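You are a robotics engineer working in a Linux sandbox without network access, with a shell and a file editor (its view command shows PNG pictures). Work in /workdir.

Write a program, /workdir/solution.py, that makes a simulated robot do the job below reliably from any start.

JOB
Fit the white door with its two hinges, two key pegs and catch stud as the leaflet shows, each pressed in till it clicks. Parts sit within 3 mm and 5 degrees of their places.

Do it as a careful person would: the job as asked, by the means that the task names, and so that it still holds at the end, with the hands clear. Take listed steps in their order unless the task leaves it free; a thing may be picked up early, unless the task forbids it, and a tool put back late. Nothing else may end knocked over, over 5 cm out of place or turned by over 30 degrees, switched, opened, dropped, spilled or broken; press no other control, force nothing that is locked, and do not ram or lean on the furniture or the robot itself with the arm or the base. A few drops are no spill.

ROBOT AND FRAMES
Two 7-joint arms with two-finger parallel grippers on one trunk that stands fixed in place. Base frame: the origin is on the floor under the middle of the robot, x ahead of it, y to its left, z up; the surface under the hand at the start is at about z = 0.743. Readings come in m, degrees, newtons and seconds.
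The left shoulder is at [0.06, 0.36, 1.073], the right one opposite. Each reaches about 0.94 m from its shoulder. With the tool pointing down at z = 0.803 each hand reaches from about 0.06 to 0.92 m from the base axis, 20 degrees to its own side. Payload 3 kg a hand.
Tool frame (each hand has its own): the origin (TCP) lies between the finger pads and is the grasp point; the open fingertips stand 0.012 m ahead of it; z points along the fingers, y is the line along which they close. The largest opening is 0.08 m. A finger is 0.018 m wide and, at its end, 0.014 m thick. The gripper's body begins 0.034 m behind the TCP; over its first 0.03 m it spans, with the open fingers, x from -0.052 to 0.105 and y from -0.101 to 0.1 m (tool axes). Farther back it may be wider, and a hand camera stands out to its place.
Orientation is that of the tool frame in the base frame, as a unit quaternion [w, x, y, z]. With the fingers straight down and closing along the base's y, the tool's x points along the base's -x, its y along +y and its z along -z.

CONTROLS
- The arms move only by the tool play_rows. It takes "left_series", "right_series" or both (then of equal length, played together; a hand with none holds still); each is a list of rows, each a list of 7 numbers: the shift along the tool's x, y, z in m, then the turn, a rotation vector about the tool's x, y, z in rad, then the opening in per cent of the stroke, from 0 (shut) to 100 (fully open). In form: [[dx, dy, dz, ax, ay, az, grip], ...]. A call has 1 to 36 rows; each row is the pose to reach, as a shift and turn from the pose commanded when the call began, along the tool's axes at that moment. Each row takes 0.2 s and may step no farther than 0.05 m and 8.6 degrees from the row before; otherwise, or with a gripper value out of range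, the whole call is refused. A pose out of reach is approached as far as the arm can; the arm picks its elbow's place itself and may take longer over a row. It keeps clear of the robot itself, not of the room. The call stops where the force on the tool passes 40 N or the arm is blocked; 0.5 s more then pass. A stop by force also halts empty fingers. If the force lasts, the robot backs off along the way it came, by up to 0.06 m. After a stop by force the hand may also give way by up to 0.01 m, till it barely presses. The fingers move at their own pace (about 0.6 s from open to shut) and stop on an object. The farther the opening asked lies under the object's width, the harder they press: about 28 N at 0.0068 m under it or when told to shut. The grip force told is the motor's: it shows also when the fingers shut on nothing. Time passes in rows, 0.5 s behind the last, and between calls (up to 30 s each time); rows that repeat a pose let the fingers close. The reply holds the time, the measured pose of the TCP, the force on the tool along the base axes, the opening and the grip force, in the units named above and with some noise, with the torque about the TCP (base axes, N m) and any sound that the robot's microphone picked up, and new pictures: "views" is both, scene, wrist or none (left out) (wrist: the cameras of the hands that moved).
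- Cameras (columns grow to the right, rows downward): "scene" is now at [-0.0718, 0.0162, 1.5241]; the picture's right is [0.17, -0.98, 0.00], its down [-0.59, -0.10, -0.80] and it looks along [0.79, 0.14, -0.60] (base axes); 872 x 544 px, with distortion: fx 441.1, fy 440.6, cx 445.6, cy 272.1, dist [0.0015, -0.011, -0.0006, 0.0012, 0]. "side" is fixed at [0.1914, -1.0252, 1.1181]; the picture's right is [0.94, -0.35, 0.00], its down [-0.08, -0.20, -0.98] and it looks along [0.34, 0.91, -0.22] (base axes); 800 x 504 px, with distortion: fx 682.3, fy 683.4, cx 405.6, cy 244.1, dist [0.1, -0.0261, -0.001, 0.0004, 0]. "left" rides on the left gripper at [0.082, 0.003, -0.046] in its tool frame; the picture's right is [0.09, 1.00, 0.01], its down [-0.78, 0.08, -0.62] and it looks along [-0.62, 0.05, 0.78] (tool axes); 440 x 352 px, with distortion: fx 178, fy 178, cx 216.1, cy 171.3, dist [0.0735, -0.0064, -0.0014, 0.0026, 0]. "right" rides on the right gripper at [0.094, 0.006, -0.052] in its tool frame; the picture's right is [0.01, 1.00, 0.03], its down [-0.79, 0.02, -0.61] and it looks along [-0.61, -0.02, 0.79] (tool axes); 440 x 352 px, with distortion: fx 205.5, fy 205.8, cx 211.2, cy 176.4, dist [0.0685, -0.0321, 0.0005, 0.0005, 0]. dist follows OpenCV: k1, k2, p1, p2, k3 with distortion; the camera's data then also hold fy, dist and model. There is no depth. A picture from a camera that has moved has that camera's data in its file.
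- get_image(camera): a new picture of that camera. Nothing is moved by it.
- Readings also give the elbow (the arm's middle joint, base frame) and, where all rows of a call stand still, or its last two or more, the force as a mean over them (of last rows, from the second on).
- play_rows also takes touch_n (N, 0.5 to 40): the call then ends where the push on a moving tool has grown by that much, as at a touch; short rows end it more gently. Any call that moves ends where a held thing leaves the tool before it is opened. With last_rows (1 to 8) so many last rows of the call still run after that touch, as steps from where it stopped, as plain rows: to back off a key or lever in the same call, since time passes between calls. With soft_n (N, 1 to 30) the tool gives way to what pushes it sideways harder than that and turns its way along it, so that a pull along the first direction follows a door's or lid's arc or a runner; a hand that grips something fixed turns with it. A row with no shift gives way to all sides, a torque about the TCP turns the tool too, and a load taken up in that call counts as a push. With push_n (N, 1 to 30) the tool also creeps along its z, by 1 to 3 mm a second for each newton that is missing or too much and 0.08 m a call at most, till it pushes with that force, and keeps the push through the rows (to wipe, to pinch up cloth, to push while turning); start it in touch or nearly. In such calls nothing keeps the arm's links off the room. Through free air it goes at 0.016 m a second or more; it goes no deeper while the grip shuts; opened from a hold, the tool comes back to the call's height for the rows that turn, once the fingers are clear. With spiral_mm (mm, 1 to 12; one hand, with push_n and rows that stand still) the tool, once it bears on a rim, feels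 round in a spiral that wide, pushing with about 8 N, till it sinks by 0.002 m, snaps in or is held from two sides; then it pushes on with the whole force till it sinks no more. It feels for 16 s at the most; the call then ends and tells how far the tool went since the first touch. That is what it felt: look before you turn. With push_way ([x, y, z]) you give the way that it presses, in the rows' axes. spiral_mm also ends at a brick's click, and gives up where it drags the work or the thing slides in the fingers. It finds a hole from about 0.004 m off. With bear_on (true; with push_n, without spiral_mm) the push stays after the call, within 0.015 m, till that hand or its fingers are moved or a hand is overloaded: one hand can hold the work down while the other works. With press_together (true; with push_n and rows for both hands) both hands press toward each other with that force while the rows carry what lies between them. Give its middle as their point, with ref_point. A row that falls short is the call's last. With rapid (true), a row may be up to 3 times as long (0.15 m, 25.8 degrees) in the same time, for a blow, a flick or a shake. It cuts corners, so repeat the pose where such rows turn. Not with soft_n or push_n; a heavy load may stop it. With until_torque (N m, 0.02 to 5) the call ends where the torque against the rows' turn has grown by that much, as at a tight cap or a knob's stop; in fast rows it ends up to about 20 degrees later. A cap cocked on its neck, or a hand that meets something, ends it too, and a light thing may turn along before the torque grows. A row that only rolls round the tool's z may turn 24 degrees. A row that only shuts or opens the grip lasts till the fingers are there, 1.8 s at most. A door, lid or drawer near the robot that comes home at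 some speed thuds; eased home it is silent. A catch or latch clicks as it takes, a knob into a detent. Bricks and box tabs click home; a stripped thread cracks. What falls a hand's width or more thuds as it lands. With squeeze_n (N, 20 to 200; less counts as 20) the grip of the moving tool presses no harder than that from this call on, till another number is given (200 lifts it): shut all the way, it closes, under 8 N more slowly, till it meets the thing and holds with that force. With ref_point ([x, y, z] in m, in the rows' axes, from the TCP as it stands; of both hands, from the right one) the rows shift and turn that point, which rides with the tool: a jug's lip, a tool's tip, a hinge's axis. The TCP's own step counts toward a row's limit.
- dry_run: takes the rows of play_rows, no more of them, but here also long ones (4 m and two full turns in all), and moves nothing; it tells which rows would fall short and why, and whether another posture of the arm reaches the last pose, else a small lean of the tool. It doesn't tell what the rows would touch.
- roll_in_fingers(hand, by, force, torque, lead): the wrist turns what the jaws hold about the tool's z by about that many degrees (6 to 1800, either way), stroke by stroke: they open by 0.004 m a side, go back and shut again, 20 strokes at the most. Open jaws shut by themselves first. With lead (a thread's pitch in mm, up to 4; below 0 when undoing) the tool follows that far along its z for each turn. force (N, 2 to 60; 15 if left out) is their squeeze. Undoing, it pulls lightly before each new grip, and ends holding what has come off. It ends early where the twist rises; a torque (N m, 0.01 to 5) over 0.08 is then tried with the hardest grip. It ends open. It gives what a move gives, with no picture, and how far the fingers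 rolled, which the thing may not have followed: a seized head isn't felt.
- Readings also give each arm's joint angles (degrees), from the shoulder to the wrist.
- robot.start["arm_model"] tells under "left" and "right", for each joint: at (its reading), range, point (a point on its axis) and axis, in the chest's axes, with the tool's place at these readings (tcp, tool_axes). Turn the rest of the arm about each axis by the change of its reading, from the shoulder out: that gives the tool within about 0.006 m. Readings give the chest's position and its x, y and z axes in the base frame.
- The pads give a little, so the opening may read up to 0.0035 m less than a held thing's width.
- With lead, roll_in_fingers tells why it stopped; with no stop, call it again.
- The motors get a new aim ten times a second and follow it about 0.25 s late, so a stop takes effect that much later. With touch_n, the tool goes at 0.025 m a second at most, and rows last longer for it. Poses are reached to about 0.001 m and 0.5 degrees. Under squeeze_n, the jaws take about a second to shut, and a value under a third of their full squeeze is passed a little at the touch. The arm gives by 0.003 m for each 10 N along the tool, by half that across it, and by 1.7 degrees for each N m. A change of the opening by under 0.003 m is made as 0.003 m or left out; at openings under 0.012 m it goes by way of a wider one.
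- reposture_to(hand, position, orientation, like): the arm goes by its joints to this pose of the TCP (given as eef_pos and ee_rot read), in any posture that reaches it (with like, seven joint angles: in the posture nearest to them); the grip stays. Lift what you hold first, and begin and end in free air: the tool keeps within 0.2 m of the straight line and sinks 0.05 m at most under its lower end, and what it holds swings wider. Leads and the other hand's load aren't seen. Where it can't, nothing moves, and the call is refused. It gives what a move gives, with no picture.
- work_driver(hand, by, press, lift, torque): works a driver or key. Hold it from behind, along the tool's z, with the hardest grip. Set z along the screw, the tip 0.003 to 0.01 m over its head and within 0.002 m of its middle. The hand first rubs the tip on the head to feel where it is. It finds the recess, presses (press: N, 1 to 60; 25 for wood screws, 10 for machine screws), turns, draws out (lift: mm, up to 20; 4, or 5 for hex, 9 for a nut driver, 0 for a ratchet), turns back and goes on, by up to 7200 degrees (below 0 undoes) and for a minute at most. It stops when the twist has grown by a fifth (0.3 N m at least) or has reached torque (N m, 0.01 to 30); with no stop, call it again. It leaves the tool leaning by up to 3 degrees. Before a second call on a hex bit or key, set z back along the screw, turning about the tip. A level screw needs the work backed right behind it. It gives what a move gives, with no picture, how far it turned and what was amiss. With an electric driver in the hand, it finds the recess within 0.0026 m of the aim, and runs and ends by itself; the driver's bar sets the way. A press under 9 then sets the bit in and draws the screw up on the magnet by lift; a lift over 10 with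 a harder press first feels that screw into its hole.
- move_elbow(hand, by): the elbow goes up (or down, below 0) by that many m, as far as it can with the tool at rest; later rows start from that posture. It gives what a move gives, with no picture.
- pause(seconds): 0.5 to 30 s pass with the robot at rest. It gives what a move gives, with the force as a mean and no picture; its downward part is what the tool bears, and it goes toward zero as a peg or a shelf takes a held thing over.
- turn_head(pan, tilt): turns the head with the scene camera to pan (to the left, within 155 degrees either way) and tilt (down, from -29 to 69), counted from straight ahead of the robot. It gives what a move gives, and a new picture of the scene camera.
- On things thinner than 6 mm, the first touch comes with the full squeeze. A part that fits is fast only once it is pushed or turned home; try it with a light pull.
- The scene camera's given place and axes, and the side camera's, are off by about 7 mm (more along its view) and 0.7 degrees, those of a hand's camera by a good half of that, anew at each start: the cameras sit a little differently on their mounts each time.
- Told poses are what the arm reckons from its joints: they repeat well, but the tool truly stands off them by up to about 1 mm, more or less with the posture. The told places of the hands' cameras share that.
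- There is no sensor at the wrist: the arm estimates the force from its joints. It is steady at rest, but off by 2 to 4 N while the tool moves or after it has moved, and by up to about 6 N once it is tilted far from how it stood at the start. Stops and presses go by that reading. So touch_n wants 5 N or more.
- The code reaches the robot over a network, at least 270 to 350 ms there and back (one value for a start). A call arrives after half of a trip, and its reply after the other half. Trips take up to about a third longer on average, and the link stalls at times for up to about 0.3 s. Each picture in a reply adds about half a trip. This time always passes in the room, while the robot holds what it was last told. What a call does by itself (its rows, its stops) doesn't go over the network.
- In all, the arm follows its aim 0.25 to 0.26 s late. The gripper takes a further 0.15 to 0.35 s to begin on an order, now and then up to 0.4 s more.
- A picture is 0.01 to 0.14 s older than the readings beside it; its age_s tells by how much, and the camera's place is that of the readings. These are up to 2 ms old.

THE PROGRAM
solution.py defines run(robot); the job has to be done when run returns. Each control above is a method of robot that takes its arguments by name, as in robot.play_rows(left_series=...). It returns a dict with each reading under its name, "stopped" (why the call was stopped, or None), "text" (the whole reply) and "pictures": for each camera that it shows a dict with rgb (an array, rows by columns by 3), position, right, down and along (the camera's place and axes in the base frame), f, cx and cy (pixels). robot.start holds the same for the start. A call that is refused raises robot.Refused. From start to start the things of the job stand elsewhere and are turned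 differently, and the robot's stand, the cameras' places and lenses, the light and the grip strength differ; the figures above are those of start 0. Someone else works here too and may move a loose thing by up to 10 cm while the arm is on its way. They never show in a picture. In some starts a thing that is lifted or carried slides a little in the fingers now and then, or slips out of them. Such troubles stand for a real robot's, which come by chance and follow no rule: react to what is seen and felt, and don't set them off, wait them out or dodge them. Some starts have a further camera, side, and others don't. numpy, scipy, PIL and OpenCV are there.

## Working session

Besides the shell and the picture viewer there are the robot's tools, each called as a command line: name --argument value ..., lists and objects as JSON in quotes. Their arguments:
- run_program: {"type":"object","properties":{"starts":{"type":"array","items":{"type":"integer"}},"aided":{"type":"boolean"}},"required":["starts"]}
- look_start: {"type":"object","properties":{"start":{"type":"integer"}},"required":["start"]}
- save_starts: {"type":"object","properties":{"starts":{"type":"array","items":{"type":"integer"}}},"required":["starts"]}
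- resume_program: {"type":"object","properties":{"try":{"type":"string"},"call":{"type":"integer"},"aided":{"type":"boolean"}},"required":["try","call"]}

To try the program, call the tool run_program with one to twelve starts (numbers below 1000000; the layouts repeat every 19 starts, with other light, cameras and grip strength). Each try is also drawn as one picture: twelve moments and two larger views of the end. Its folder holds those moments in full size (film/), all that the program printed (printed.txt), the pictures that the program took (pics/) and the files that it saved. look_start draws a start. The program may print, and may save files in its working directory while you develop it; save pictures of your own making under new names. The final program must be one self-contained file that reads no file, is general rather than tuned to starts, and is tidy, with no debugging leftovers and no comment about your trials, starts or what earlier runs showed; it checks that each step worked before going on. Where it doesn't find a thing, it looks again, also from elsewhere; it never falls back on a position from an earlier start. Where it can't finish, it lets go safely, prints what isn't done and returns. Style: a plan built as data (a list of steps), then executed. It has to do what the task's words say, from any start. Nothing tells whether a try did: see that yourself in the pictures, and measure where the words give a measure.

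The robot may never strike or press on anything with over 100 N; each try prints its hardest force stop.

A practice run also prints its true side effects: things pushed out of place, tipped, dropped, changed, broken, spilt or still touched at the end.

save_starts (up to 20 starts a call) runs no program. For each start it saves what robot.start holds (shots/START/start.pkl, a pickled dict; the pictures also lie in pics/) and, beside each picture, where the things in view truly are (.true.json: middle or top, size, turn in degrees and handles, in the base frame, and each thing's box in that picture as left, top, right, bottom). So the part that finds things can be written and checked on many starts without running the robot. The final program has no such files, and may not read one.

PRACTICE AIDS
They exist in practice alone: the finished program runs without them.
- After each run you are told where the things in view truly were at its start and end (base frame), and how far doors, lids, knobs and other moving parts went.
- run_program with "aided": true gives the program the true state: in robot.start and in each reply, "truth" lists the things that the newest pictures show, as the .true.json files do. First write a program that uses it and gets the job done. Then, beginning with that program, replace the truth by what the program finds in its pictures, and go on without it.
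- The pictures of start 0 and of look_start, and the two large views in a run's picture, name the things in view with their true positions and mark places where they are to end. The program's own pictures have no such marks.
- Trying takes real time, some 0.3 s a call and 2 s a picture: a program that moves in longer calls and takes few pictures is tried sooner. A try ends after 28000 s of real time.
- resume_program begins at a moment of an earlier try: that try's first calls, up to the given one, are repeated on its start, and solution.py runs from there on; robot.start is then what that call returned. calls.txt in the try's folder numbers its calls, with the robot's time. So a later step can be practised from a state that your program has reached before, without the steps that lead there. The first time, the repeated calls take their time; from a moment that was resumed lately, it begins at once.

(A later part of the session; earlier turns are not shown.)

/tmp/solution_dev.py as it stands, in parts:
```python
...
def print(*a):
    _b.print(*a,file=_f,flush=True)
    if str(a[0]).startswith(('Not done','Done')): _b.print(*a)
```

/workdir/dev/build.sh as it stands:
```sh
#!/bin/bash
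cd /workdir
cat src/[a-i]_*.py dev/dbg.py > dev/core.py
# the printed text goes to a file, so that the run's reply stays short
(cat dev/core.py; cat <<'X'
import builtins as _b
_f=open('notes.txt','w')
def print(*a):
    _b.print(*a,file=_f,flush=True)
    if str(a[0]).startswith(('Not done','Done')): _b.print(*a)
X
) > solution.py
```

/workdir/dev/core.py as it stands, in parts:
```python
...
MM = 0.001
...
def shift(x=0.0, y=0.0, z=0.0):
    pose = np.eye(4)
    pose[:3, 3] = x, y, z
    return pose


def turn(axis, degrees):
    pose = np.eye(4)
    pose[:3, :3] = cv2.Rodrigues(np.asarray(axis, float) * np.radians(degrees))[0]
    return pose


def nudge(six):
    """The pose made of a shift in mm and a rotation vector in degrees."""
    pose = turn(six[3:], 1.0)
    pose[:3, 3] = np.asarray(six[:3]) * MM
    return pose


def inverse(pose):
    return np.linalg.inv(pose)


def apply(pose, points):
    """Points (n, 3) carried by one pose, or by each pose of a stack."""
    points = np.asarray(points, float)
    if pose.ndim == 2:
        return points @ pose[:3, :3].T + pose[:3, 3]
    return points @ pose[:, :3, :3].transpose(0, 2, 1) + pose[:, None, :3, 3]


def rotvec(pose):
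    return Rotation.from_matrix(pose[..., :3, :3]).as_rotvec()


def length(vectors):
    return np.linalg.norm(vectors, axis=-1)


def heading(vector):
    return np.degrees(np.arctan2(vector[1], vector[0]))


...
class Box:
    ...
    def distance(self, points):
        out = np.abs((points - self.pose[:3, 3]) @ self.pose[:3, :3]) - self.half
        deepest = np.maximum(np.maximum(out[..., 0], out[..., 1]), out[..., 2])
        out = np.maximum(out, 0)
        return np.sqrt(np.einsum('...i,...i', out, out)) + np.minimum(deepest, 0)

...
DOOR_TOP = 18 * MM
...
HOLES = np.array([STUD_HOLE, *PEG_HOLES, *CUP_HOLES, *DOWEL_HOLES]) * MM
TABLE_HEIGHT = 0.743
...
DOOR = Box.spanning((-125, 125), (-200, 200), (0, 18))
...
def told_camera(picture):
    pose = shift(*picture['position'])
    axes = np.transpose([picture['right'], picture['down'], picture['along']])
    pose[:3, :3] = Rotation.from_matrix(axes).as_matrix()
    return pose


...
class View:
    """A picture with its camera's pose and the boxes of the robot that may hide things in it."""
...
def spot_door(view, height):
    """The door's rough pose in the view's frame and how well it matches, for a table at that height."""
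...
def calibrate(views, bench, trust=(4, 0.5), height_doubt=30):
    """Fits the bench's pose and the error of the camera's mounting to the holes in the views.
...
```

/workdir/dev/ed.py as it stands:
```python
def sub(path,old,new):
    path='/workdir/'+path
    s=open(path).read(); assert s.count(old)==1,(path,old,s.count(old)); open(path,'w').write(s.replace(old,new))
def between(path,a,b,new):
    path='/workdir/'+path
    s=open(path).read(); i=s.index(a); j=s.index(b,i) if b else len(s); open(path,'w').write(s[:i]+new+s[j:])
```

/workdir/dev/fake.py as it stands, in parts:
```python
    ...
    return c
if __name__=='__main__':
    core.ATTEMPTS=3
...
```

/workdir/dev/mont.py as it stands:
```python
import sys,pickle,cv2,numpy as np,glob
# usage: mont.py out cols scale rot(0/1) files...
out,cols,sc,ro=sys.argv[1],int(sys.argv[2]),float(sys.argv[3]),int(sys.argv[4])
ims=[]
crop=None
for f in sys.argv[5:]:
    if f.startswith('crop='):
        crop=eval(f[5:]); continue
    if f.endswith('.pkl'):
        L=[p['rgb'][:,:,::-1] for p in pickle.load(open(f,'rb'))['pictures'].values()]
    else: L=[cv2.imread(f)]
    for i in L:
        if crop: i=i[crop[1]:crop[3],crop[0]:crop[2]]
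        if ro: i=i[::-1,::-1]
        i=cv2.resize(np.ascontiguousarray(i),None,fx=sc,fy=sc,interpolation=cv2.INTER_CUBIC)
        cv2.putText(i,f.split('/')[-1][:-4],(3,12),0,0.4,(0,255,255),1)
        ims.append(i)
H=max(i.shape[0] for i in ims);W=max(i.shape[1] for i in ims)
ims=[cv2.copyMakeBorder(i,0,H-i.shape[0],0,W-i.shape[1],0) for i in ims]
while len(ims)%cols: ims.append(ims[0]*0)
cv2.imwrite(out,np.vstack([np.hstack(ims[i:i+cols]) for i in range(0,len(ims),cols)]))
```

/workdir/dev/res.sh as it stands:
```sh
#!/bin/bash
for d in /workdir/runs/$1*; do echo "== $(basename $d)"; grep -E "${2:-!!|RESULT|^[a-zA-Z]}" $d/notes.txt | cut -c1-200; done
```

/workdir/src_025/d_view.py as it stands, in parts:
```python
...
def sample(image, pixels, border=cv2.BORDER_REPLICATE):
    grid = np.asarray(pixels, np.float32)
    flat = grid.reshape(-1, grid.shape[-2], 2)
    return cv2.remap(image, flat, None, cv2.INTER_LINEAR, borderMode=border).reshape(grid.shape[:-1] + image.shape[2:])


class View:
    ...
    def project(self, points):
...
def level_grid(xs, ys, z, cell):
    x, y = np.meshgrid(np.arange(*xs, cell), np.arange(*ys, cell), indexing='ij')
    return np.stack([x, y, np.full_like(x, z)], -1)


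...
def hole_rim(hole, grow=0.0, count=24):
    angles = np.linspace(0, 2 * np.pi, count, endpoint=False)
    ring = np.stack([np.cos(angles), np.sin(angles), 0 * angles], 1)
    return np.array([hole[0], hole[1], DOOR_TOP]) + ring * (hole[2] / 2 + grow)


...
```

```bash
cd /workdir; for s in 123 2007 3000 3001 3003 3004 3005 3006 3007 3009; do dev/res.sh 032_start$s '!!|catch [rl]|^[a-zA-Z]|shov|measured'; done; cat src/d_view.py
```

```text
== 032_start123
  22 measured right 37 0.1757 0.0008331 [ 0.728  -0.1405  0.7445]
  42 measured left 43 0.1604 0.0003679 [ 0.7279 -0.1401  0.7445]
 100 catch r [ 1.94 -0.04  0.  ] 258 252.1 stud0(47,89,-2) 0.046 F [-1. -0. -1.] w 0.0462 
Done: all five fittings have clicked home.
cpu 93
== 032_start2007
  22 measured right 34 0.1459 0.0002031 [0.6992 0.1475 0.7495]
  42 measured left 37 0.1375 0.0007992 [0.6993 0.1482 0.7498]
 256 !! reposture_to heard: thud | stopped (left hand): the held thing left the tool
fit the left hinge: the cup hinge has slipped out of the fingers
Done: all five fittings have clicked home.
cpu 106
== 032_start3000
  22 measured right 40 0.2382 0.0007659 [0.6917 0.2188 0.733 ]
  42 measured left 40 0.2102 -0.0005325 [0.6925 0.2184 0.7334]
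Done: all five fittings have clicked home.
cpu 78
== 032_start3001
  22 measured right 49 0.1738 -1.984e-05 [0.7007 0.2101 0.736 ]
  42 measured left 38 0.1276 -6.455e-05 [0.7002 0.2101 0.7358]
 127 !! play_rows stopped in row 12 (left hand): the held thing left the tool
fit the far key peg: the key peg has slipped out of the fingers
fit the left hinge: the cup hinge does not meet the door where it should
Done: all five fittings have clicked home.
cpu 134
== 032_start3003
  22 measured right 38 0.1704 0.0007192 [ 0.7112 -0.0815  0.7383]
  42 measured left 39 0.3144 0.001622 [ 0.7116 -0.0823  0.7386]
  90 catch r [ 1.43 -1.32  0.  ] 225.4 217 stud0(3,-439,-43)0.70 0.046 F [-1.  1.  1.] w 0.046 
 215 !! reposture_to stopped (left hand): the held thing left the tool
fit the near key peg: the key peg has slipped out of the fingers
Done: all five fittings have clicked home.
cpu 115
== 032_start3004
  22 measured right 42 0.1958 0.0008934 [0.7013 0.1431 0.7434]
  42 measured left 38 0.1196 5.202e-05 [0.7016 0.1429 0.7431]
Done: all five fittings have clicked home.
cpu 85
== 032_start3005
  22 measured right 40 0.1578 0.001601 [0.7234 0.037  0.7367]
  42 measured left 40 0.1127 -0.0005285 [0.7236 0.0368 0.7365]
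Done: all five fittings have clicked home.
cpu 77
== 032_start3006
  22 measured right 47 0.1386 0.0007508 [0.7125 0.1802 0.7393]
  42 measured left 40 0.1515 0.0005501 [0.7126 0.18   0.7398]
Done: all five fittings have clicked home.
cpu 84
== 032_start3007
  22 measured right 42 0.1463 0.0006361 [0.7318 0.0786 0.7486]
  42 measured left 37 0.213 -0.0001867 [0.7322 0.0792 0.7489]
Done: all five fittings have clicked home.
cpu 81
== 032_start3009
  22 measured right 42 0.1252 0.001557 [ 0.7566 -0.0049  0.7353]
  42 measured left 40 0.1225 0.0001445 [ 0.7568 -0.0054  0.7357]
Done: all five fittings have clicked home.
cpu 81

# ---------------------------------------------------------------- pictures

def told_camera(picture):
    pose = shift(*picture['position'])
    axes = np.transpose([picture['right'], picture['down'], picture['along']])
    pose[:3, :3] = Rotation.from_matrix(axes).as_matrix()
    return pose


def sample(image, pixels, border=cv2.BORDER_REPLICATE):
    grid = np.asarray(pixels, np.float32)
    flat = grid.reshape(-1, grid.shape[-2], 2)
    return cv2.remap(image, flat, None, cv2.INTER_LINEAR, borderMode=border).reshape(grid.shape[:-1] + image.shape[2:])


class View:
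    """A picture with its camera's pose and the boxes of the robot that may hide things in it."""

    def __init__(self, picture, pose, screens=()):
        self.picture, self.pose, self.screens = picture, pose, screens
        self.rgb = np.asarray(picture['rgb'], np.float32)
        self.grey = self.rgb.mean(2)
        self.size = np.array(self.grey.shape[::-1])
        self.focus = np.array([picture['f'], picture.get('fy', picture['f'])])
        self.centre = np.array([picture['cx'], picture['cy']])
        self.dist = np.array(picture.get('dist', np.zeros(5)), float)

    @property
    def eye(self):
        return self.pose[:3, 3]

    def project(self, points):
        local = (np.asarray(points) - self.eye) @ self.pose[:3, :3]
        flat = local[..., :2] / np.maximum(local[..., 2:], 1e-3)
        x, y = flat[..., 0], flat[..., 1]
        k1, k2, p1, p2, k3 = self.dist
        r2 = x * x + y * y
        near = r2 < 3.3
        r2 = r2 * near
        gain = 1 + r2 * (k1 + r2 * (k2 + r2 * k3)) + 2 * near * (p1 * y + p2 * x)
        return np.stack([x * gain + p2 * r2, y * gain + p1 * r2], -1) * self.focus + self.centre

    def rays(self, pixels):
        flat = ((np.asarray(pixels, float) - self.centre) / self.focus).reshape(-1, 1, 2)
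        flat = cv2.undistortPoints(flat, np.eye(3), self.dist).reshape(np.shape(pixels))
        return flat @ self.pose[:3, :2].T + self.pose[:3, 2]

    def on_level(self, pixels, z):
        rays = self.rays(pixels)
        return self.eye + rays * ((z - self.eye[2]) / np.minimum(rays[..., 2:], -1e-3))

    def shows(self, points, boxes=()):
        """Which points are in the picture and not behind the robot or the boxes."""
        pixels = self.project(points)
        seen = ((pixels > 3) & (pixels < self.size - 4)).all(-1)
        for box in (*self.screens, *boxes):
            seen &= ~box.hides(self.eye, points)
        return seen


def level_grid(xs, ys, z, cell):
    x, y = np.meshgrid(np.arange(*xs, cell), np.arange(*ys, cell), indexing='ij')
    return np.stack([x, y, np.full_like(x, z)], -1)


# ---------------------------------------------------------------- finding the door

def spot_door(view, height):
    """The door's rough pose in the view's frame and how well it matches, for a table at that height."""
    cell = 0.004
    grid = level_grid((0.2, 1.3), (-0.8, 0.8), height + DOOR_TOP, cell)
    white = np.sqrt(sample(view.rgb.min(2), view.project(grid)))
    patch = level_grid((-0.22, 0.221), (-0.28, 0.281), 0, cell)

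    def detail(image):
        return cv2.GaussianBlur(image, (0, 0), 1) - cv2.GaussianBlur(image, (0, 0), 4)

    seen, best = detail(white), (-1, None)
    for yaw, scale in itertools.product(range(-36, 37, 2), (0.98, 1.02)):
        local = apply(turn(Z, -yaw), patch) * scale
        drawing = (DOOR.distance(local + MM * Z) < 0).astype(np.float32)
        for x, y, bore in HOLES:
            drawing[length(local[..., :2] - (x, y)) < bore / 2] = 0
        match = cv2.matchTemplate(seen, detail(drawing), cv2.TM_CCOEFF_NORMED)
        i, j = np.unravel_index(match.argmax(), match.shape)
        if match[i, j] > best[0]:
            middle = grid[i, j] - patch[0, 0]
            best = match[i, j], shift(*middle[:2], height) @ turn(Z, yaw)
    return best


def hole_rim(hole, grow=0.0, count=24):
    angles = np.linspace(0, 2 * np.pi, count, endpoint=False)
    ring = np.stack([np.cos(angles), np.sin(angles), 0 * angles], 1)
    return np.array([hole[0], hole[1], DOOR_TOP]) + ring * (hole[2] / 2 + grow)


def find_holes(view, slack):
    """The door's open holes in the view, as pairs of bench point and pixel."""
    cell = MM
    grid = level_grid((-0.16, 0.16), (-0.24, 0.24), DOOR_TOP, cell)
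    flat = sample(view.grey, view.project(grid))
    dark = 1 - flat / np.maximum(cv2.morphologyEx(flat, cv2.MORPH_CLOSE, np.ones((45, 45))), 1)
    shown = [hole for hole in HOLES if view.shows(hole_rim(hole, 0.005)).all()]
    if len(shown) < 2:
        return []
    pattern = np.zeros_like(dark)
    for x, y, bore in shown:
        out = length(grid[..., :2] - (x, y)) - bore / 2
        for zone, sign in (((out < 0) & (out > -0.006), 1), ((out > 0) & (out < 0.004), -1)):
            pattern[zone] += sign / zone.sum()
    pad = int(slack / cell)
    match = cv2.matchTemplate(np.pad(dark, pad), pattern, cv2.TM_CCORR)
    offset = (np.array(np.unravel_index(match.argmax(), match.shape)) - pad) * cell
    pairs = []
    for hole in shown:
        centre = hole_centre(view, hole + np.r_[offset, 0])
        if centre is not None:
            pairs.append((np.r_[hole[:2], DOOR_TOP], view.project(np.r_[centre, DOOR_TOP])))
    return pairs


def hole_centre(view, hole):
    """Where on the door's top the view shows the middle of a hole that is expected near there."""
    hole, bore = np.array(hole), hole[2]
    for reach in (0.004, 0.003, 0.0025):
        steps = np.linspace(-reach, reach, 33)
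        spokes = np.stack([hole_rim(hole, max(s, -hole[2] / 2)) for s in steps], 1)
        shades = sample(view.grey, view.project(spokes))
        inner, outer = shades.min(1), np.median(shades.max(1))
        if np.median(inner) > 0.72 * outer:
            return None
        level = (outer + np.minimum(shades[:, 5], np.median(inner) * 1.3))[:, None] / 2
        past = (shades > level) & (np.arange(33) > shades.argmin(1)[:, None].clip(0, 16))
        k = past.argmax(1).clip(1, 32)
        rows = np.arange(len(k))
        share = ((level[:, 0] - shades[rows, k - 1]) / (shades[rows, k] - shades[rows, k - 1] + 1e-6)).clip(0, 1)
        rim = (spokes[rows, k - 1] + share[:, None] * (spokes[rows, k] - spokes[rows, k - 1]))[:, :2]
        fit = least_squares(lambda h: (length(rim - h[:2] * MM) - h[2] * MM / 2) / MM, hole / MM,
                            loss='cauchy', f_scale=0.4)
        hole = fit.x * MM
    round_enough = np.quantile(np.abs(fit.fun), 0.85) < 0.6 and abs(hole[2] - bore) < 0.0015 + 0.05 * bore
    return hole[:2] if round_enough else None


def calibrate(views, bench, trust=(4, 0.5), height_doubt=30):
    """Fits the bench's pose and the error of the camera's mounting to the holes in the views.

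    Returns both poses, the number of holes used and their misfit in pixels.
    """
    told, before = [told_camera(view.picture) for view in views], [view.pose for view in views]
    values = np.zeros(10)

    def place(values):
        frame, fix = bench @ nudge([*values[:3], 0, 0, values[3]]), nudge(values[4:])
        for view, camera in zip(views, told):
            view.pose = inverse(frame) @ camera @ fix
        return frame, fix

    def misfit(values):
        place(values)
        errors = [(view.project([p for p, _ in pairs]) - [q for _, q in pairs]).ravel() / 0.3
                  for view, pairs in zip(views, found) if pairs]
        return np.concatenate([*errors, values[:4] / (30, 30, height_doubt, 30), values[4:] / np.repeat(trust, 3)])

    for slack in (0.03, 0.006):
        place(values)
        found = [find_holes(view, slack) for view in views]
        values = least_squares(misfit, values, loss='soft_l1', f_scale=2).x
    errors = misfit(values)[:-10] * 0.3
    for view, was in zip(views, before):
        view.screens = [box.moved(view.pose @ inverse(was)) for box in view.screens]
    return *place(values), len(errors) // 2, np.quantile(np.abs(errors), 0.8) if len(errors) else np.inf
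```

```bash
cd /workdir; python dev/mont.py /tmp/m.png 3 1.2 0 $(ls runs/032_start3008/pics/*_right.png | sed -n 2,7p); ls runs/032_start3008/pics/*scene.png; python dev/mont.py /tmp/m2.png 1 1.2 0 $(ls runs/032_start3008/pics/*_scene.png | sed -n 2p)
```

```text
runs/032_start3008/pics/000_scene.png
runs/032_start3008/pics/003_scene.png
```

View /tmp/m.png

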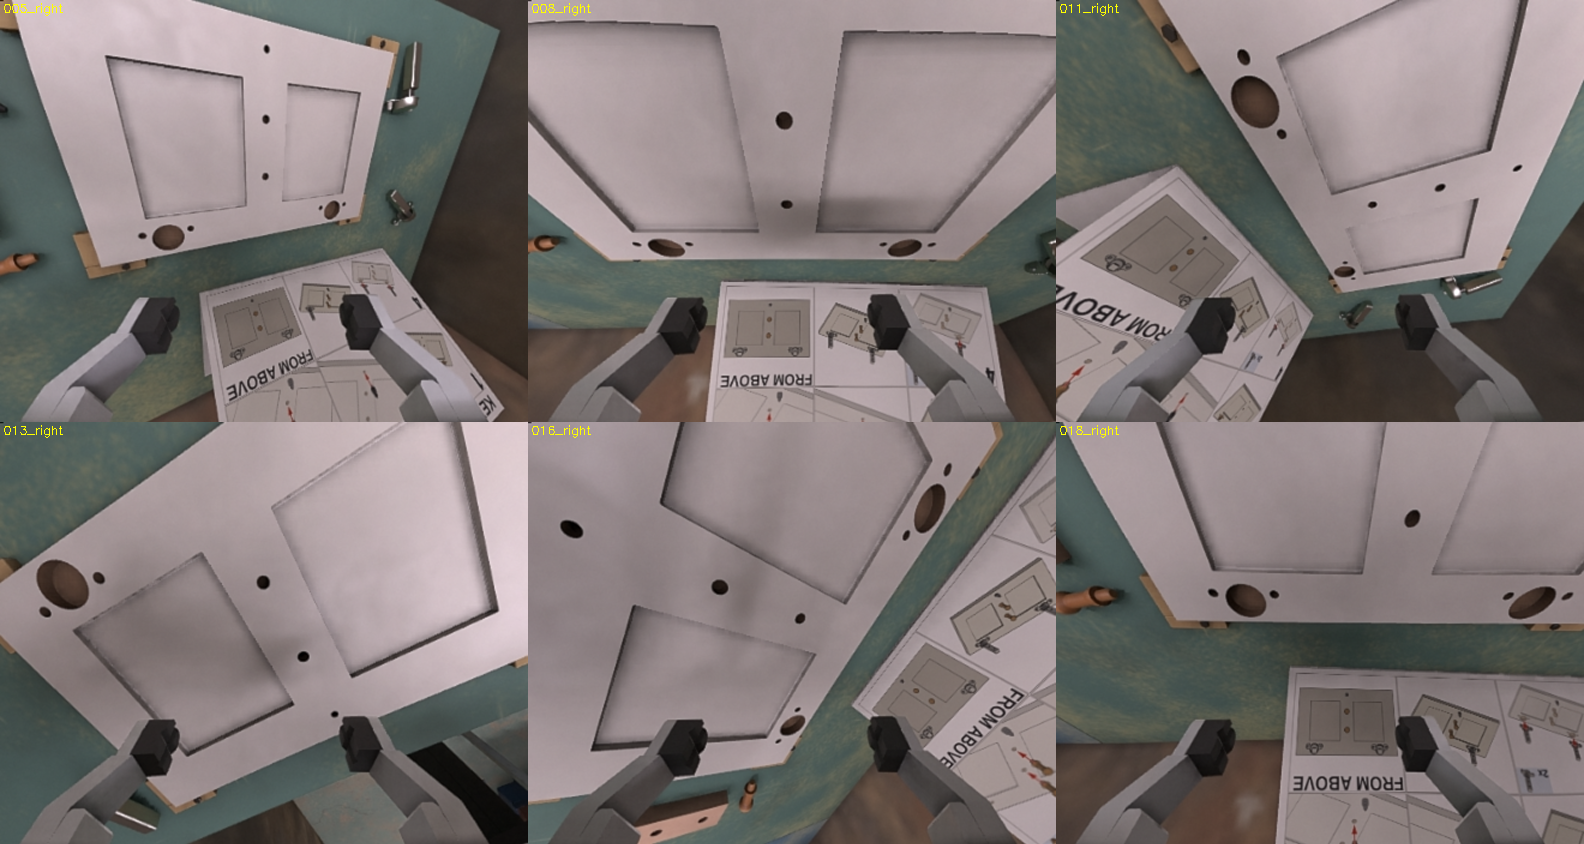

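View /tmp/m2.png

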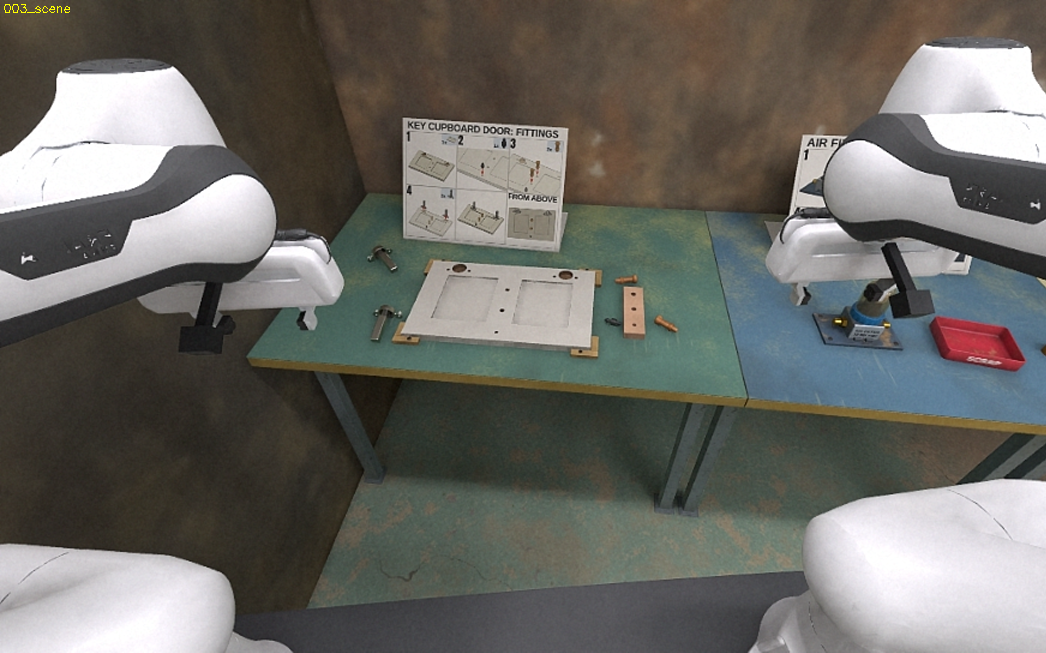

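```bash
cd /workdir; cat runs/032_start3008/pics/003_scene.json; echo; cat runs/032_start3008/pics/005_right.json; ls runs/032_start3008/pics | head -20; ls runs; ls shots | wc -l
```

```text
{"position": [-0.0746, -0.0065, 1.5157], "right": [-0.073, -0.9973, 0.0], "down": [-0.6686, 0.0489, -0.742], "along": [0.74, -0.0542, -0.6704], "f": 405.4, "cx": 458.1, "cy": 255.7, "fy": 406.1, "dist": [0.0455, -0.0172, 0.0012, 0.0011, 0], "model": "radial", "age_s": 0.053}
{"position": [0.7068, -0.0783, 1.0244], "right": [0.1361, 0.8887, 0.4378], "down": [0.8813, -0.3105, 0.3563], "along": [0.4526, 0.3374, -0.8254], "f": 170.4, "cx": 226.0, "cy": 182.8, "fy": 170.8, "dist": [0.0618, -0.0204, -0.0013, 0.0008, 0], "model": "radial", "age_s": 0.02}000_left.json
000_left.png
000_right.json
000_right.png
000_scene.json
000_scene.png
000_side.json
000_side.png
003_scene.json
003_scene.png
005_right.json
005_right.png
008_right.json
008_right.png
011_right.json
011_right.png
013_right.json
013_right.png
016_right.json
016_right.png
002_start1
003_start1
004_start1
006_start1
007_start0
007_start12
007_start13
007_start14
007_start15
007_start2
007_start3
007_start4
007_start5
007_start6
007_start7
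007_start9
008_start10
008_start11
008_start16
008_start17
008_start18
008_start8
009_start0
009_start3
010_start3
011_start17
011_start3
012_start0
012_start1
012_start2
012_start3
012_start4
012_start5
013_start3
014_start10
015_start0
015_start1
015_start10
015_start11
015_start15
015_start2
015_start3
015_start9
016_start9
017_start9
018_start0
018_start9
019_start10
019_start11
019_start13
019_start14
019_start15
019_start16
019_start4
019_start5
020_start101
020_start102
020_start103
020_start107
020_start112
020_start113
020_start114
020_start115
020_start116
020_start117
020_start123
020_start125
021_start103
022_start103
023_start103
024_start103
025_start2000
025_start2001
025_start2002
025_start2003
025_start2004
025_start2005
025_start2006
025_start2007
025_start2008
025_start2009
025_start2010
025_start2011
026_start2007
027_start2001
027_start2009
027_start2011
028_start2009
029_start2001
030_start116
030_start123
030_start2007
030_start2009
030_start2011
031_start123
032_start123
032_start2007
032_start3000
032_start3001
032_start3002
032_start3003
032_start3004
032_start3005
032_start3006
032_start3007
032_start3008
032_start3009
39
```

```bash
cd /workdir/dev; cat > t_cal.py <<'X'
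"""replays the door finding and measuring on the pictures of runs: python t_cal.py dirs"""
from core import *
import json,glob,sys,os
def load(f):
    p=json.load(open(f[:-3]+'json')); p['rgb']=cv2.imread(f)[...,::-1]; return p
def replay(d,verbose=False):
    sc=sorted(glob.glob(d+'/pics/*_scene.png'))
    if len(sc)<2: return
    p=load(sc[1]); v=View(p,told_camera(p)); match,b0=spot_door(v,TABLE_HEIGHT)
    b1,_,n,m=calibrate([v],b0,(7,0.7),8); out=[]; b=b1
    for name in ('right','left'):
        ps=[load(f) for f in sorted(glob.glob(d+f'/pics/*_{name}.png'))[1:7]]
        b2,fix,c,mis=calibrate([View(p,inverse(b)@told_camera(p)) for p in ps],b)
        out.append(f'{name[0]} {c} {mis:.2f} fix {length(fix[:3,3])/MM:.1f}mm {np.degrees(length(rotvec(fix))):.1f}'); 
        if c>=20 and mis<0.5: b=b2
    e=lambda a:np.r_[(inverse(b)@a)[:3,3]/MM,heading((inverse(b)@a)[:3,0])].round(1)
    print(os.path.basename(d),f'match {match:.2f} spot',e(b0),f'head {n} {m:.2f}',e(b1),*out,*([b0[:3,3],heading(b0[:3,0]),b1[:3,3],heading(b1[:3,0])] if verbose else []),flush=True)
if __name__=='__main__':
    for d in sys.argv[1:]: replay(d,len(sys.argv)==2)
X
python t_cal.py ../runs/032_start3008; (OMP_NUM_THREADS=1 python t_cal.py ../runs/0{19,20}_* ../runs/015_* > o1.txt 2>&1 & OMP_NUM_THREADS=1 python t_cal.py ../runs/025_* ../runs/032_start3* > o2.txt 2>&1; wait); cat o1.txt o2.txt
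```

```text
032_start3008 match 0.64 spot [ 1.4 -1.  -1.1 -1.3] head 2 0.14 [0. 0. 0. 0.] r 3 0.03 fix 1.5mm 0.2 l 0 inf fix 0.0mm 0.0 [0.796 0.036 0.743] -10.0 [0.7948 0.0372 0.7441] -8.653972429191397
019_start10 match 0.66 spot [ 9.2 -1.1  0.3  0.4] head 9 0.06 [ 4.5 -6.1  1.6 -0. ] r 45 0.15 fix 5.5mm 0.3 l 37 0.16 fix 5.0mm 0.3
019_start11 match 0.76 spot [-12.3  -1.6   4.7  -1. ] head 9 0.08 [-2.8 -3.9  3.8  0.2] r 41 0.18 fix 4.5mm 0.4 l 46 0.12 fix 4.7mm 0.3
019_start13 match 0.76 spot [  6.3 -10.1   1.2   0.3] head 9 0.06 [-9.5 -8.   6.1 -0.5] r 38 0.21 fix 2.3mm 0.5 l 43 0.11 fix 6.2mm 0.4
019_start14 match 0.72 spot [-38.6   3.8   8.7   0.3] head 9 0.07 [-8.   9.8  2.   0.7] r 46 0.13 fix 1.9mm 0.2 l 40 0.12 fix 9.5mm 0.4
019_start15 match 0.75 spot [-3.6 -0.4  1.6 -0.5] head 9 0.06 [ 4.6 -0.  -2.7 -0.3] r 42 0.21 fix 7.1mm 0.5 l 42 0.11 fix 3.5mm 0.3
019_start16 match 0.71 spot [20.6  8.7  6.3  0.6] head 9 0.08 [10.   6.5  5.4  0.3] r 45 0.13 fix 9.0mm 0.1 l 43 0.14 fix 5.7mm 0.2
019_start4 match 0.69 spot [-4.3  0.4  4.1  0.2] head 9 0.06 [-9.9  3.5  8.9  0.2] r 46 0.16 fix 4.0mm 0.5 l 41 0.13 fix 2.8mm 0.7
019_start5 match 0.73 spot [ 3.9  2.  -6.5 -1. ] head 8 0.07 [-10.6   0.1  -1.2   0.2] r 46 0.13 fix 3.6mm 0.7 l 37 0.14 fix 6.5mm 0.6
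020_start101 match 0.78 spot [27.6 16.4 -6.3  0.2] head 9 0.08 [ 8.4  4.9 -6.7  0.5] r 42 0.12 fix 2.7mm 0.4 l 39 0.17 fix 4.3mm 0.2
020_start102 match 0.72 spot [-1.1  2.4  5.5  1.3] head 9 0.08 [-3.   9.4  2.5  0.6] r 41 0.12 fix 3.8mm 0.4 l 43 0.14 fix 5.1mm 0.3
020_start103 match 0.71 spot [31.2 -1.3 -4.8  0.3] head 8 0.09 [ 2.7 -6.9  1.5 -0. ] r 41 0.15 fix 5.0mm 0.4 l 41 0.13 fix 7.0mm 0.6
020_start107 match 0.73 spot [ 21.  -10.2  -5.6   0.8] head 8 0.06 [ 5.4 -4.5 -1.5 -0.2] r 43 0.15 fix 4.7mm 0.3 l 40 0.13 fix 7.6mm 0.2
020_start112 match 0.65 spot [-8.4 -2.4 11.8  0. ] head 9 0.07 [5.9 0.2 5.7 0. ] r 50 0.17 fix 2.4mm 0.3 l 39 0.16 fix 7.0mm 0.6
020_start113 match 0.68 spot [-12.9  -4.7   7.7  -0.2] head 9 0.06 [ 1.3 -0.3  4.8 -0.1] r 50 0.17 fix 1.4mm 0.3 l 40 0.13 fix 7.8mm 0.5
020_start114 match 0.73 spot [ 4.8 10.9 -1.1  0.4] head 6 0.10 [-0.3 12.1 -0.9  0.4] r 46 0.14 fix 1.6mm 0.8 l 41 0.12 fix 8.3mm 0.4
020_start115 match 0.74 spot [27.  -9.7  4.9 -0.3] head 9 0.08 [-0.9 -7.7  7.5 -0.6] r 39 0.15 fix 5.7mm 0.6 l 45 0.16 fix 7.6mm 0.3
020_start116 match 0.63 spot [24.1  4.4 -0.3 -1.8] head 6 0.11 [-7.2 -3.6 10.1 -0.8] r 45 0.13 fix 5.9mm 0.1 l 39 0.11 fix 3.9mm 0.6
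020_start117 match 0.71 spot [  8.3 -15.7   7.2   0.1] head 9 0.07 [10.7 -7.8  3.5 -0.4] r 39 0.17 fix 3.6mm 0.3 l 40 0.18 fix 3.2mm 0.2
020_start123 match 0.68 spot [29.  -0.4 -1.  -1.2] head 9 0.11 [ 8.3  0.2  0.2 -0.2] r 40 0.17 fix 2.2mm 0.1 l 43 0.20 fix 1.4mm 0.0
020_start125 match 0.76 spot [-24.7   0.7   4.5  -1. ] head 8 0.11 [-11.9  -0.4   6.1  -0.2] r 40 0.15 fix 2.7mm 0.5 l 41 0.11 fix 2.9mm 0.3
015_start0 match 0.67 spot [15.2  0.9 -0.5  0.3] head 8 0.05 [-7.6 -4.2  4.4  0. ] r 45 0.16 fix 7.1mm 0.4 l 38 0.12 fix 2.8mm 0.1
015_start1 match 0.70 spot [-5.4  9.   2.5 -0.3] head 8 0.06 [-5.7  8.5  1.8  0.4] r 39 0.17 fix 5.4mm 0.3 l 44 0.16 fix 4.9mm 0.4
015_start10 match 0.66 spot [ 9.2 -1.2  0.3  0.4] head 9 0.06 [ 4.5 -6.2  1.6 -0. ] r 46 0.16 fix 5.8mm 0.3 l 37 0.14 fix 4.6mm 0.3
015_start11 match 0.76 spot [-12.3  -1.8   6.3  -1. ] head 9 0.08 [-2.8 -3.9  5.4  0.2] r 41 0.22 fix 4.4mm 0.4 l 46 0.11 fix 3.6mm 0.4
015_start15 match 0.74 spot [-3.5 -0.4  2.9 -0.3] head 8 0.06 [ 3.8 -0.2 -2.6 -0.1] r 42 0.13 fix 7.3mm 0.4 l 41 0.14 fix 4.1mm 0.3
015_start2 match 0.61 spot [-7.2 14.6  0.2  0.5] head 4 0.07 [-4.7 15.3  0.   0.6] r 46 0.18 fix 6.3mm 0.5 l 41 0.24 fix 10.9mm 0.7
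015_start3 match 0.73 spot [-10.8  -2.7   6.4  -0. ] head 8 0.07 [-7.5 -3.1  6.5  0. ] r 45 0.09 fix 5.6mm 0.5 l 38 0.21 fix 1.3mm 0.5
015_start9 match 0.69 spot [-18.9  -8.6  -1.3   0.9] head 9 0.08 [-10.6  -2.1   0.9   0.1] r 41 0.16 fix 1.6mm 0.2 l 43 0.14 fix 4.6mm 0.4
025_start2000 match 0.65 spot [35.8 10.6 -6.9 -1. ] head 9 0.08 [-5.2  1.1  4.7 -0.4] r 46 0.17 fix 5.1mm 0.2 l 41 0.10 fix 4.9mm 0.1
025_start2001 match 0.79 spot [17.  25.3 -5.9  0.2] head 8 0.08 [ 1.6 11.  -2.8  0.7] r 46 0.16 fix 6.3mm 0.3 l 44 0.17 fix 2.1mm 0.5
025_start2002 match 0.69 spot [ 7.   1.2  7.3 -0.9] head 9 0.09 [ 8.5  2.4  2.3 -0.3] r 43 0.11 fix 4.0mm 0.4 l 37 0.19 fix 4.4mm 0.3
025_start2003 match 0.75 spot [23.5 -5.7 -4.8 -1.7] head 9 0.06 [  3.2 -12.3  -0.2  -0.8] r 39 0.15 fix 4.3mm 0.5 l 45 0.11 fix 3.3mm 0.2
025_start2004 match 0.70 spot [-5.1  2.5 -0.6 -1.1] head 7 0.12 [-8.1 -1.4  0.7 -0.2] r 41 0.16 fix 6.1mm 0.6 l 47 0.14 fix 5.2mm 0.3
025_start2005 match 0.65 spot [17.1 -6.3  0.5 -1.6] head 9 0.08 [18.9 -7.4 -2.2 -0.8] r 44 0.15 fix 6.2mm 0.4 l 36 0.13 fix 4.1mm 0.3
025_start2006 match 0.75 spot [-0.3 -5.   6.  -1. ] head 8 0.08 [ 6.6 -5.6  3.  -0.5] r 41 0.15 fix 8.9mm 0.7 l 40 0.16 fix 9.5mm 0.3
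025_start2007 match 0.62 spot [ 59.6 -11.6  -6.6  -1.1] head 9 0.10 [ 17.2 -11.   -6.9  -0.7] r 40 0.15 fix 5.9mm 0.2 l 38 0.12 fix 1.5mm 0.1
025_start2008 match 0.79 spot [15.6 11.6  1.2  0.2] head 8 0.06 [-1.9  9.5  5.4  0.2] r 42 0.11 fix 6.1mm 0.5 l 39 0.15 fix 4.6mm 0.6
025_start2009 match 0.72 spot [20.9 -6.2  7.6  0.3] head 9 0.07 [-2.4 -5.1  8.9 -0.2] r 43 0.20 fix 2.5mm 0.4 l 45 0.11 fix 4.8mm 0.5
025_start2010 match 0.71 spot [15.2  8.8  2.6 -0.4] head 9 0.05 [9.  3.8 3.9 0.2] r 40 0.17 fix 2.6mm 0.2 l 39 0.12 fix 10.5mm 0.2
025_start2011 match 0.72 spot [-10.9  16.8   6.    0.7] head 7 0.09 [ 6.8 12.7  2.6  0.8] r 41 0.14 fix 3.9mm 0.2 l 43 0.14 fix 1.5mm 0.6
032_start3000 match 0.68 spot [ 8.7  8.5  9.1 -0.2] head 8 0.06 [5.7 5.3 7.4 0.3] r 43 0.23 fix 17.6mm 0.4 l 40 0.21 fix 5.8mm 0.7
032_start3001 match 0.64 spot [ 3.4 -2.6  7.1 -0.1] head 8 0.09 [-1.7 -2.6  5.8  0.4] r 50 0.17 fix 2.7mm 0.4 l 38 0.13 fix 6.1mm 0.5
032_start3002 match 0.74 spot [13.  10.2  0.1  0.3] head 9 0.08 [-3.9  7.9  6.1  0.1] r 44 0.13 fix 3.6mm 0.7 l 39 0.22 fix 1.5mm 0.3
032_start3003 match 0.79 spot [-7.2 -2.9  6.  -0.2] head 8 0.07 [ 6.4 -0.8  3.2 -0.1] r 40 0.17 fix 5.4mm 0.6 l 41 0.30 fix 4.9mm 0.3
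032_start3004 match 0.67 spot [ 7.2  4.  -0.   0.5] head 9 0.10 [-3.7  1.4  1.6  0.2] r 44 0.20 fix 9.6mm 0.3 l 41 0.13 fix 4.6mm 0.6
032_start3005 match 0.71 spot [-12.4   5.5   6.   -0. ] head 7 0.06 [-2.8  3.2  4.3  0.2] r 43 0.16 fix 5.9mm 0.4 l 40 0.11 fix 9.6mm 0.5
032_start3006 match 0.66 spot [-1.9 -7.7  3.8  0.3] head 8 0.06 [-0.8 -8.3  1.2 -0.4] r 47 0.14 fix 9.2mm 0.5 l 41 0.15 fix 6.6mm 0.5
032_start3007 match 0.72 spot [-12.5  16.6  -6.1   1. ] head 9 0.10 [-10.7  14.4  -3.1   1. ] r 42 0.15 fix 9.3mm 0.3 l 38 0.21 fix 4.7mm 0.2
032_start3008 match 0.64 spot [ 1.4 -1.  -1.1 -1.3] head 2 0.14 [0. 0. 0. 0.] r 3 0.03 fix 1.5mm 0.2 l 0 inf fix 0.0mm 0.0
032_start3009 match 0.70 spot [3.1 1.6 7.5 1.2] head 8 0.10 [5.8 3.5 3.6 0.4] r 47 0.12 fix 3.6mm 0.6 l 42 0.13 fix 8.4mm 0.4
```

```bash
cd /workdir/dev; cat > /tmp/e1.py <<'X'
from ed import *
between('src/d_view.py','def spot_door(','def hole_rim(','''def spot_door(picture, errors):
    """How well the door matches, its rough pose, and which of these errors of the camera's pose fits best."""
    cell = 0.004
    grid = level_grid((0.2, 1.3), (-0.8, 0.8), TABLE_HEIGHT + DOOR_TOP, cell)
    patch = level_grid((-0.22, 0.221), (-0.28, 0.281), 0, cell)

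    def detail(image):
        return cv2.GaussianBlur(image, (0, 0), 1) - cv2.GaussianBlur(image, (0, 0), 4)

    views = [View(picture, told_camera(picture) @ nudge(error)) for error in errors]
    sights = [detail(np.sqrt(sample(view.rgb.min(2), view.project(grid)))) for view in views]
    best = (-1,)
    for yaw in range(-36, 37, 2):
        local = apply(turn(Z, -yaw), patch)
        drawing = (DOOR.distance(local + MM * Z) < 0).astype(np.float32)
        for x, y, bore in HOLES:
            drawing[length(local[..., :2] - (x, y)) < bore / 2] = 0
        for sight, error in zip(sights, errors):
            match = cv2.matchTemplate(sight, detail(drawing), cv2.TM_CCOEFF_NORMED)
            i, j = np.unravel_index(match.argmax(), match.shape)
            if match[i, j] > best[0]:
                best = match[i, j], shift(*(grid[i, j] - patch[0, 0])[:2], TABLE_HEIGHT) @ turn(Z, yaw), error
    return best


''')
X
PYTHONPATH=.:$PYTHONPATH python /tmp/e1.py; ./build.sh; cat > t_cal2.py <<'X'
from t_cal import *
import time
HEAD=[(0,0,0,p,0,0) for p in np.arange(-3,3.1,0.75)]; WR=[(0,0,z,0,0,0) for z in range(-24,25,8)]
for d in sys.argv[1:]:
    sc=sorted(glob.glob(d+'/pics/*_scene.png')); t=time.time()
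    m0,b0,e0=spot_door(load(sc[1]),HEAD); t=time.time()-t
    ps=[load(f) for f in sorted(glob.glob(d+f'/pics/*_right.png'))[1:7]]
    m1,b1,e1=spot_door(ps[0],WR)
    b,fix,c,mis=calibrate([View(p,inverse(b1)@told_camera(p)) for p in ps],b1)
    e=lambda a:np.r_[(inverse(b)@a)[:3,3]/MM,heading((inverse(b)@a)[:3,0])].round(1)
    print(os.path.basename(d),f'{t:.1f}s head {m0:.2f} {e0[3]}',e(b0),f'wrist {m1:.2f} {e1[2]}',e(b1),c,round(mis,2),flush=True)
X
(OMP_NUM_THREADS=1 python t_cal2.py ../runs/0{19,20}_* ../runs/015_* > o1.txt 2>&1 & OMP_NUM_THREADS=1 python t_cal2.py ../runs/025_* ../runs/032_start3* > o2.txt 2>&1; wait); cat o1.txt o2.txt
```

```text
019_start10 1.1s head 0.66 -0.75 [-15.1  -2.8   0.9   0.4] wrist 0.75 0 [ 1.2 -0.3  0.9  0.4] 45 0.15
019_start11 1.1s head 0.78 0.0 [-13.5   2.1   5.   -1. ] wrist 0.78 -8 [-5.6  3.1  5.   1. ] 41 0.18
019_start13 1.0s head 0.76 -0.75 [-14.  -13.1   1.5   0.1] wrist 0.68 0 [ 1.  -3.5  1.5  0.1] 38 0.2
019_start14 1.0s head 0.73 0.75 [-14.5   7.5   8.8   0.4] wrist 0.76 -8 [-6.7 -0.7  8.8  0.4] 46 0.13
019_start15 1.0s head 0.75 0.0 [-6.9 -0.8  1.8 -0.5] wrist 0.75 -8 [-5.9 -4.6  1.8 -0.5] 42 0.21
019_start16 1.0s head 0.70 -0.75 [-4.1  7.7  6.5  0.6] wrist 0.73 -8 [-13.6  -3.2   6.5   0.6] 46 0.13
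019_start4 1.0s head 0.70 -0.75 [-25.1  -0.4   3.3   0.2] wrist 0.73 0 [-0.8 -0.5  3.3  0.2] 46 0.16
019_start5 1.0s head 0.75 -0.75 [-20.    0.9  -3.    0.9] wrist 0.74 8 [ 4.1 -2.7 -3.  -1.1] 46 0.12
020_start101 1.0s head 0.78 -0.75 [ 3.6 10.6 -4.8  0.1] wrist 0.71 0 [ 1.7 -1.9 -4.8  0.1] 42 0.12
020_start102 1.0s head 0.75 0.0 [-0.6  1.2  8.4  1.1] wrist 0.69 -8 [-4.6  1.   8.4 -0.9] 41 0.12
020_start103 1.0s head 0.74 -1.5 [-16.6  -6.5  -3.3   0.2] wrist 0.73 0 [-1.1 -0.8 -3.3  0.2] 41 0.15
020_start107 1.0s head 0.73 -0.75 [ -0.3 -12.1  -6.6   0.8] wrist 0.71 16 [ 9.1 -1.2 -6.6  0.8] 43 0.15
020_start112 1.0s head 0.65 0.75 [11.7 -0.6 10.3 -0. ] wrist 0.60 -16 [-5.3 -6.3 10.3 -0. ] 50 0.17
020_start113 1.0s head 0.69 0.0 [-13.5  -4.2   6.9  -0.2] wrist 0.72 -8 [-1.6 -6.   6.9 -0.2] 49 0.17
020_start114 1.0s head 0.73 0.0 [ 5.5  9.8 -0.2  0.2] wrist 0.74 0 [-0.5 -1.3 -0.2 -1.8] 46 0.14
020_start115 1.0s head 0.76 -1.5 [-17.2 -12.7   5.5  -0.2] wrist 0.76 -8 [-2.2 -6.   5.5 -0.2] 39 0.14
020_start116 1.0s head 0.68 -1.5 [-16.8   4.2   0.5  -1.6] wrist 0.72 8 [ 2.2 -3.1  0.5  0.4] 45 0.13
020_start117 1.0s head 0.77 0.0 [  8.1 -16.7   7.9  -0.1] wrist 0.76 -8 [-2.5  2.   7.9 -0.1] 39 0.18
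020_start123 1.0s head 0.68 -0.75 [ 4.8 -2.4 -1.  -1. ] wrist 0.64 0 [-0.1  0.4 -1.  -1. ] 40 0.17
020_start125 1.0s head 0.79 0.0 [-24.9   0.8   5.8  -1. ] wrist 0.76 -8 [-8.5 -1.3  5.8 -1. ] 40 0.15
015_start0 1.0s head 0.68 -0.75 [-9.3  0.8 -0.1  0.4] wrist 0.74 8 [ 2.5 -1.2 -0.1  0.4] 45 0.16
015_start1 1.0s head 0.72 0.0 [-5.1  9.5  6.5 -0.3] wrist 0.66 0 [-3.1 -2.3  6.5 -0.3] 39 0.17
015_start10 1.0s head 0.66 -0.75 [-15.2  -2.7   1.1   0.4] wrist 0.75 0 [ 0.7 -4.3  1.1  0.4] 46 0.16
015_start11 1.0s head 0.78 0.0 [-13.5   2.1   4.4  -1. ] wrist 0.79 -8 [-5.5  3.1  4.4  1. ] 41 0.22
015_start15 1.0s head 0.75 0.0 [-6.8 -0.8  1.7 -0.4] wrist 0.74 -8 [-2.  -3.7  1.7 -0.4] 42 0.13
015_start2 1.0s head 0.66 0.0 [-6.6 14.2 -0.   0.3] wrist 0.68 0 [ 1.9 -7.5 -0.   0.3] 46 0.17
015_start3 1.0s head 0.80 0.0 [-10.   -6.5   7.   -0. ] wrist 0.76 -16 [-6.  -5.9  7.  -0. ] 45 0.1
015_start9 1.0s head 0.72 0.0 [-22.7 -10.4  -0.5   0.8] wrist 0.71 0 [-0.6 -0.5 -0.5  0.8] 41 0.16
025_start2000 1.0s head 0.78 -2.25 [-31.6   1.3  -4.   -1.1] wrist 0.77 0 [ 4.4  1.8 -4.   0.9] 46 0.18
025_start2001 1.0s head 0.79 -0.75 [-1.8 17.9 -5.5 -0. ] wrist 0.76 16 [ 9.6 -0.4 -5.5 -0. ] 46 0.16
025_start2002 1.0s head 0.74 0.0 [ 7.7  1.   7.4 -0.8] wrist 0.70 -8 [-0.1 -3.5  7.4  1.2] 43 0.11
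025_start2003 1.0s head 0.76 -0.75 [ -0.1 -12.2  -3.5  -1.6] wrist 0.71 8 [-1.4 -0.3 -3.5  0.4] 39 0.16
025_start2004 1.0s head 0.71 0.0 [-5.2 -0.7 -2.1 -1. ] wrist 0.72 8 [ 3.6 -2.5 -2.1 -1. ] 41 0.16
025_start2005 1.0s head 0.70 0.0 [12.7 -5.9  1.2 -1.7] wrist 0.78 -16 [-10.8   0.4   1.2   0.3] 44 0.15
025_start2006 1.0s head 0.78 0.0 [-0.1 -4.   5.5 -1.2] wrist 0.68 -16 [-8.6 -1.   5.5 -1.2] 41 0.16
025_start2007 1.0s head 0.68 -1.5 [ 11.3 -13.   -6.2  -1.2] wrist 0.67 0 [ 4.3 -4.1 -6.2  0.8] 40 0.15
025_start2008 1.0s head 0.80 -0.75 [-4.2  8.4  1.8  0.1] wrist 0.76 0 [-3.3  0.5  1.8  0.1] 42 0.11
025_start2009 1.0s head 0.72 -0.75 [-2.7 -5.5  9.4  0.3] wrist 0.71 -8 [-6.6 -1.4  9.4  0.3] 43 0.21
025_start2010 1.0s head 0.72 -0.75 [-8.5  2.9  1.3 -0.2] wrist 0.74 0 [-3.6 -0.   1.3 -0.2] 40 0.18
025_start2011 1.0s head 0.71 0.75 [ 9.9 22.2  5.9  0.6] wrist 0.70 -8 [-5.6 -4.1  5.9  0.6] 41 0.14
032_start3000 1.0s head 0.69 -0.75 [-11.5   2.7  10.6  -0.1] wrist 0.55 0 [-12.1  -1.2  10.6  -0.1] 43 0.22
032_start3001 1.0s head 0.66 0.0 [ 6.9 -3.1  7.  -0.2] wrist 0.66 -8 [-1.5 -5.9  7.  -0.2] 50 0.17
032_start3002 1.0s head 0.73 -0.75 [-6.9 12.6  0.1  0.4] wrist 0.70 0 [-4.9  0.1  0.1  0.4] 43 0.13
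032_start3003 1.0s head 0.78 0.75 [13.8 -4.3  5.3 -0.3] wrist 0.77 0 [-3.3  0.9  5.3 -0.3] 40 0.17
032_start3004 1.0s head 0.66 -0.75 [-16.9   3.8   0.5   0.4] wrist 0.69 0 [ -3.1 -10.7   0.5   0.4] 44 0.2
032_start3005 1.0s head 0.74 0.0 [-12.3   5.4   7.8  -0.2] wrist 0.69 0 [-3.8  2.5  7.8 -0.2] 43 0.16
032_start3006 1.0s head 0.72 0.0 [-2.1 -8.   4.3  0.2] wrist 0.74 -8 [-1.4 -4.1  4.3  0.2] 47 0.14
032_start3007 1.0s head 0.78 0.0 [-12.   17.1  -5.    0.9] wrist 0.72 0 [ 4.3 -2.6 -5.  -1.1] 42 0.15
032_start3008 1.0s head 0.77 -1.5 [ 1.5 -1.6 -6.9  0.1] wrist 0.61 8 [ 5.5 -0.9 -6.9  0.1] 47 0.14
032_start3009 1.0s head 0.76 0.0 [3.3 1.1 9.2 1.1] wrist 0.74 -16 [-12.2  -7.7   9.2   1.1] 47 0.12
```

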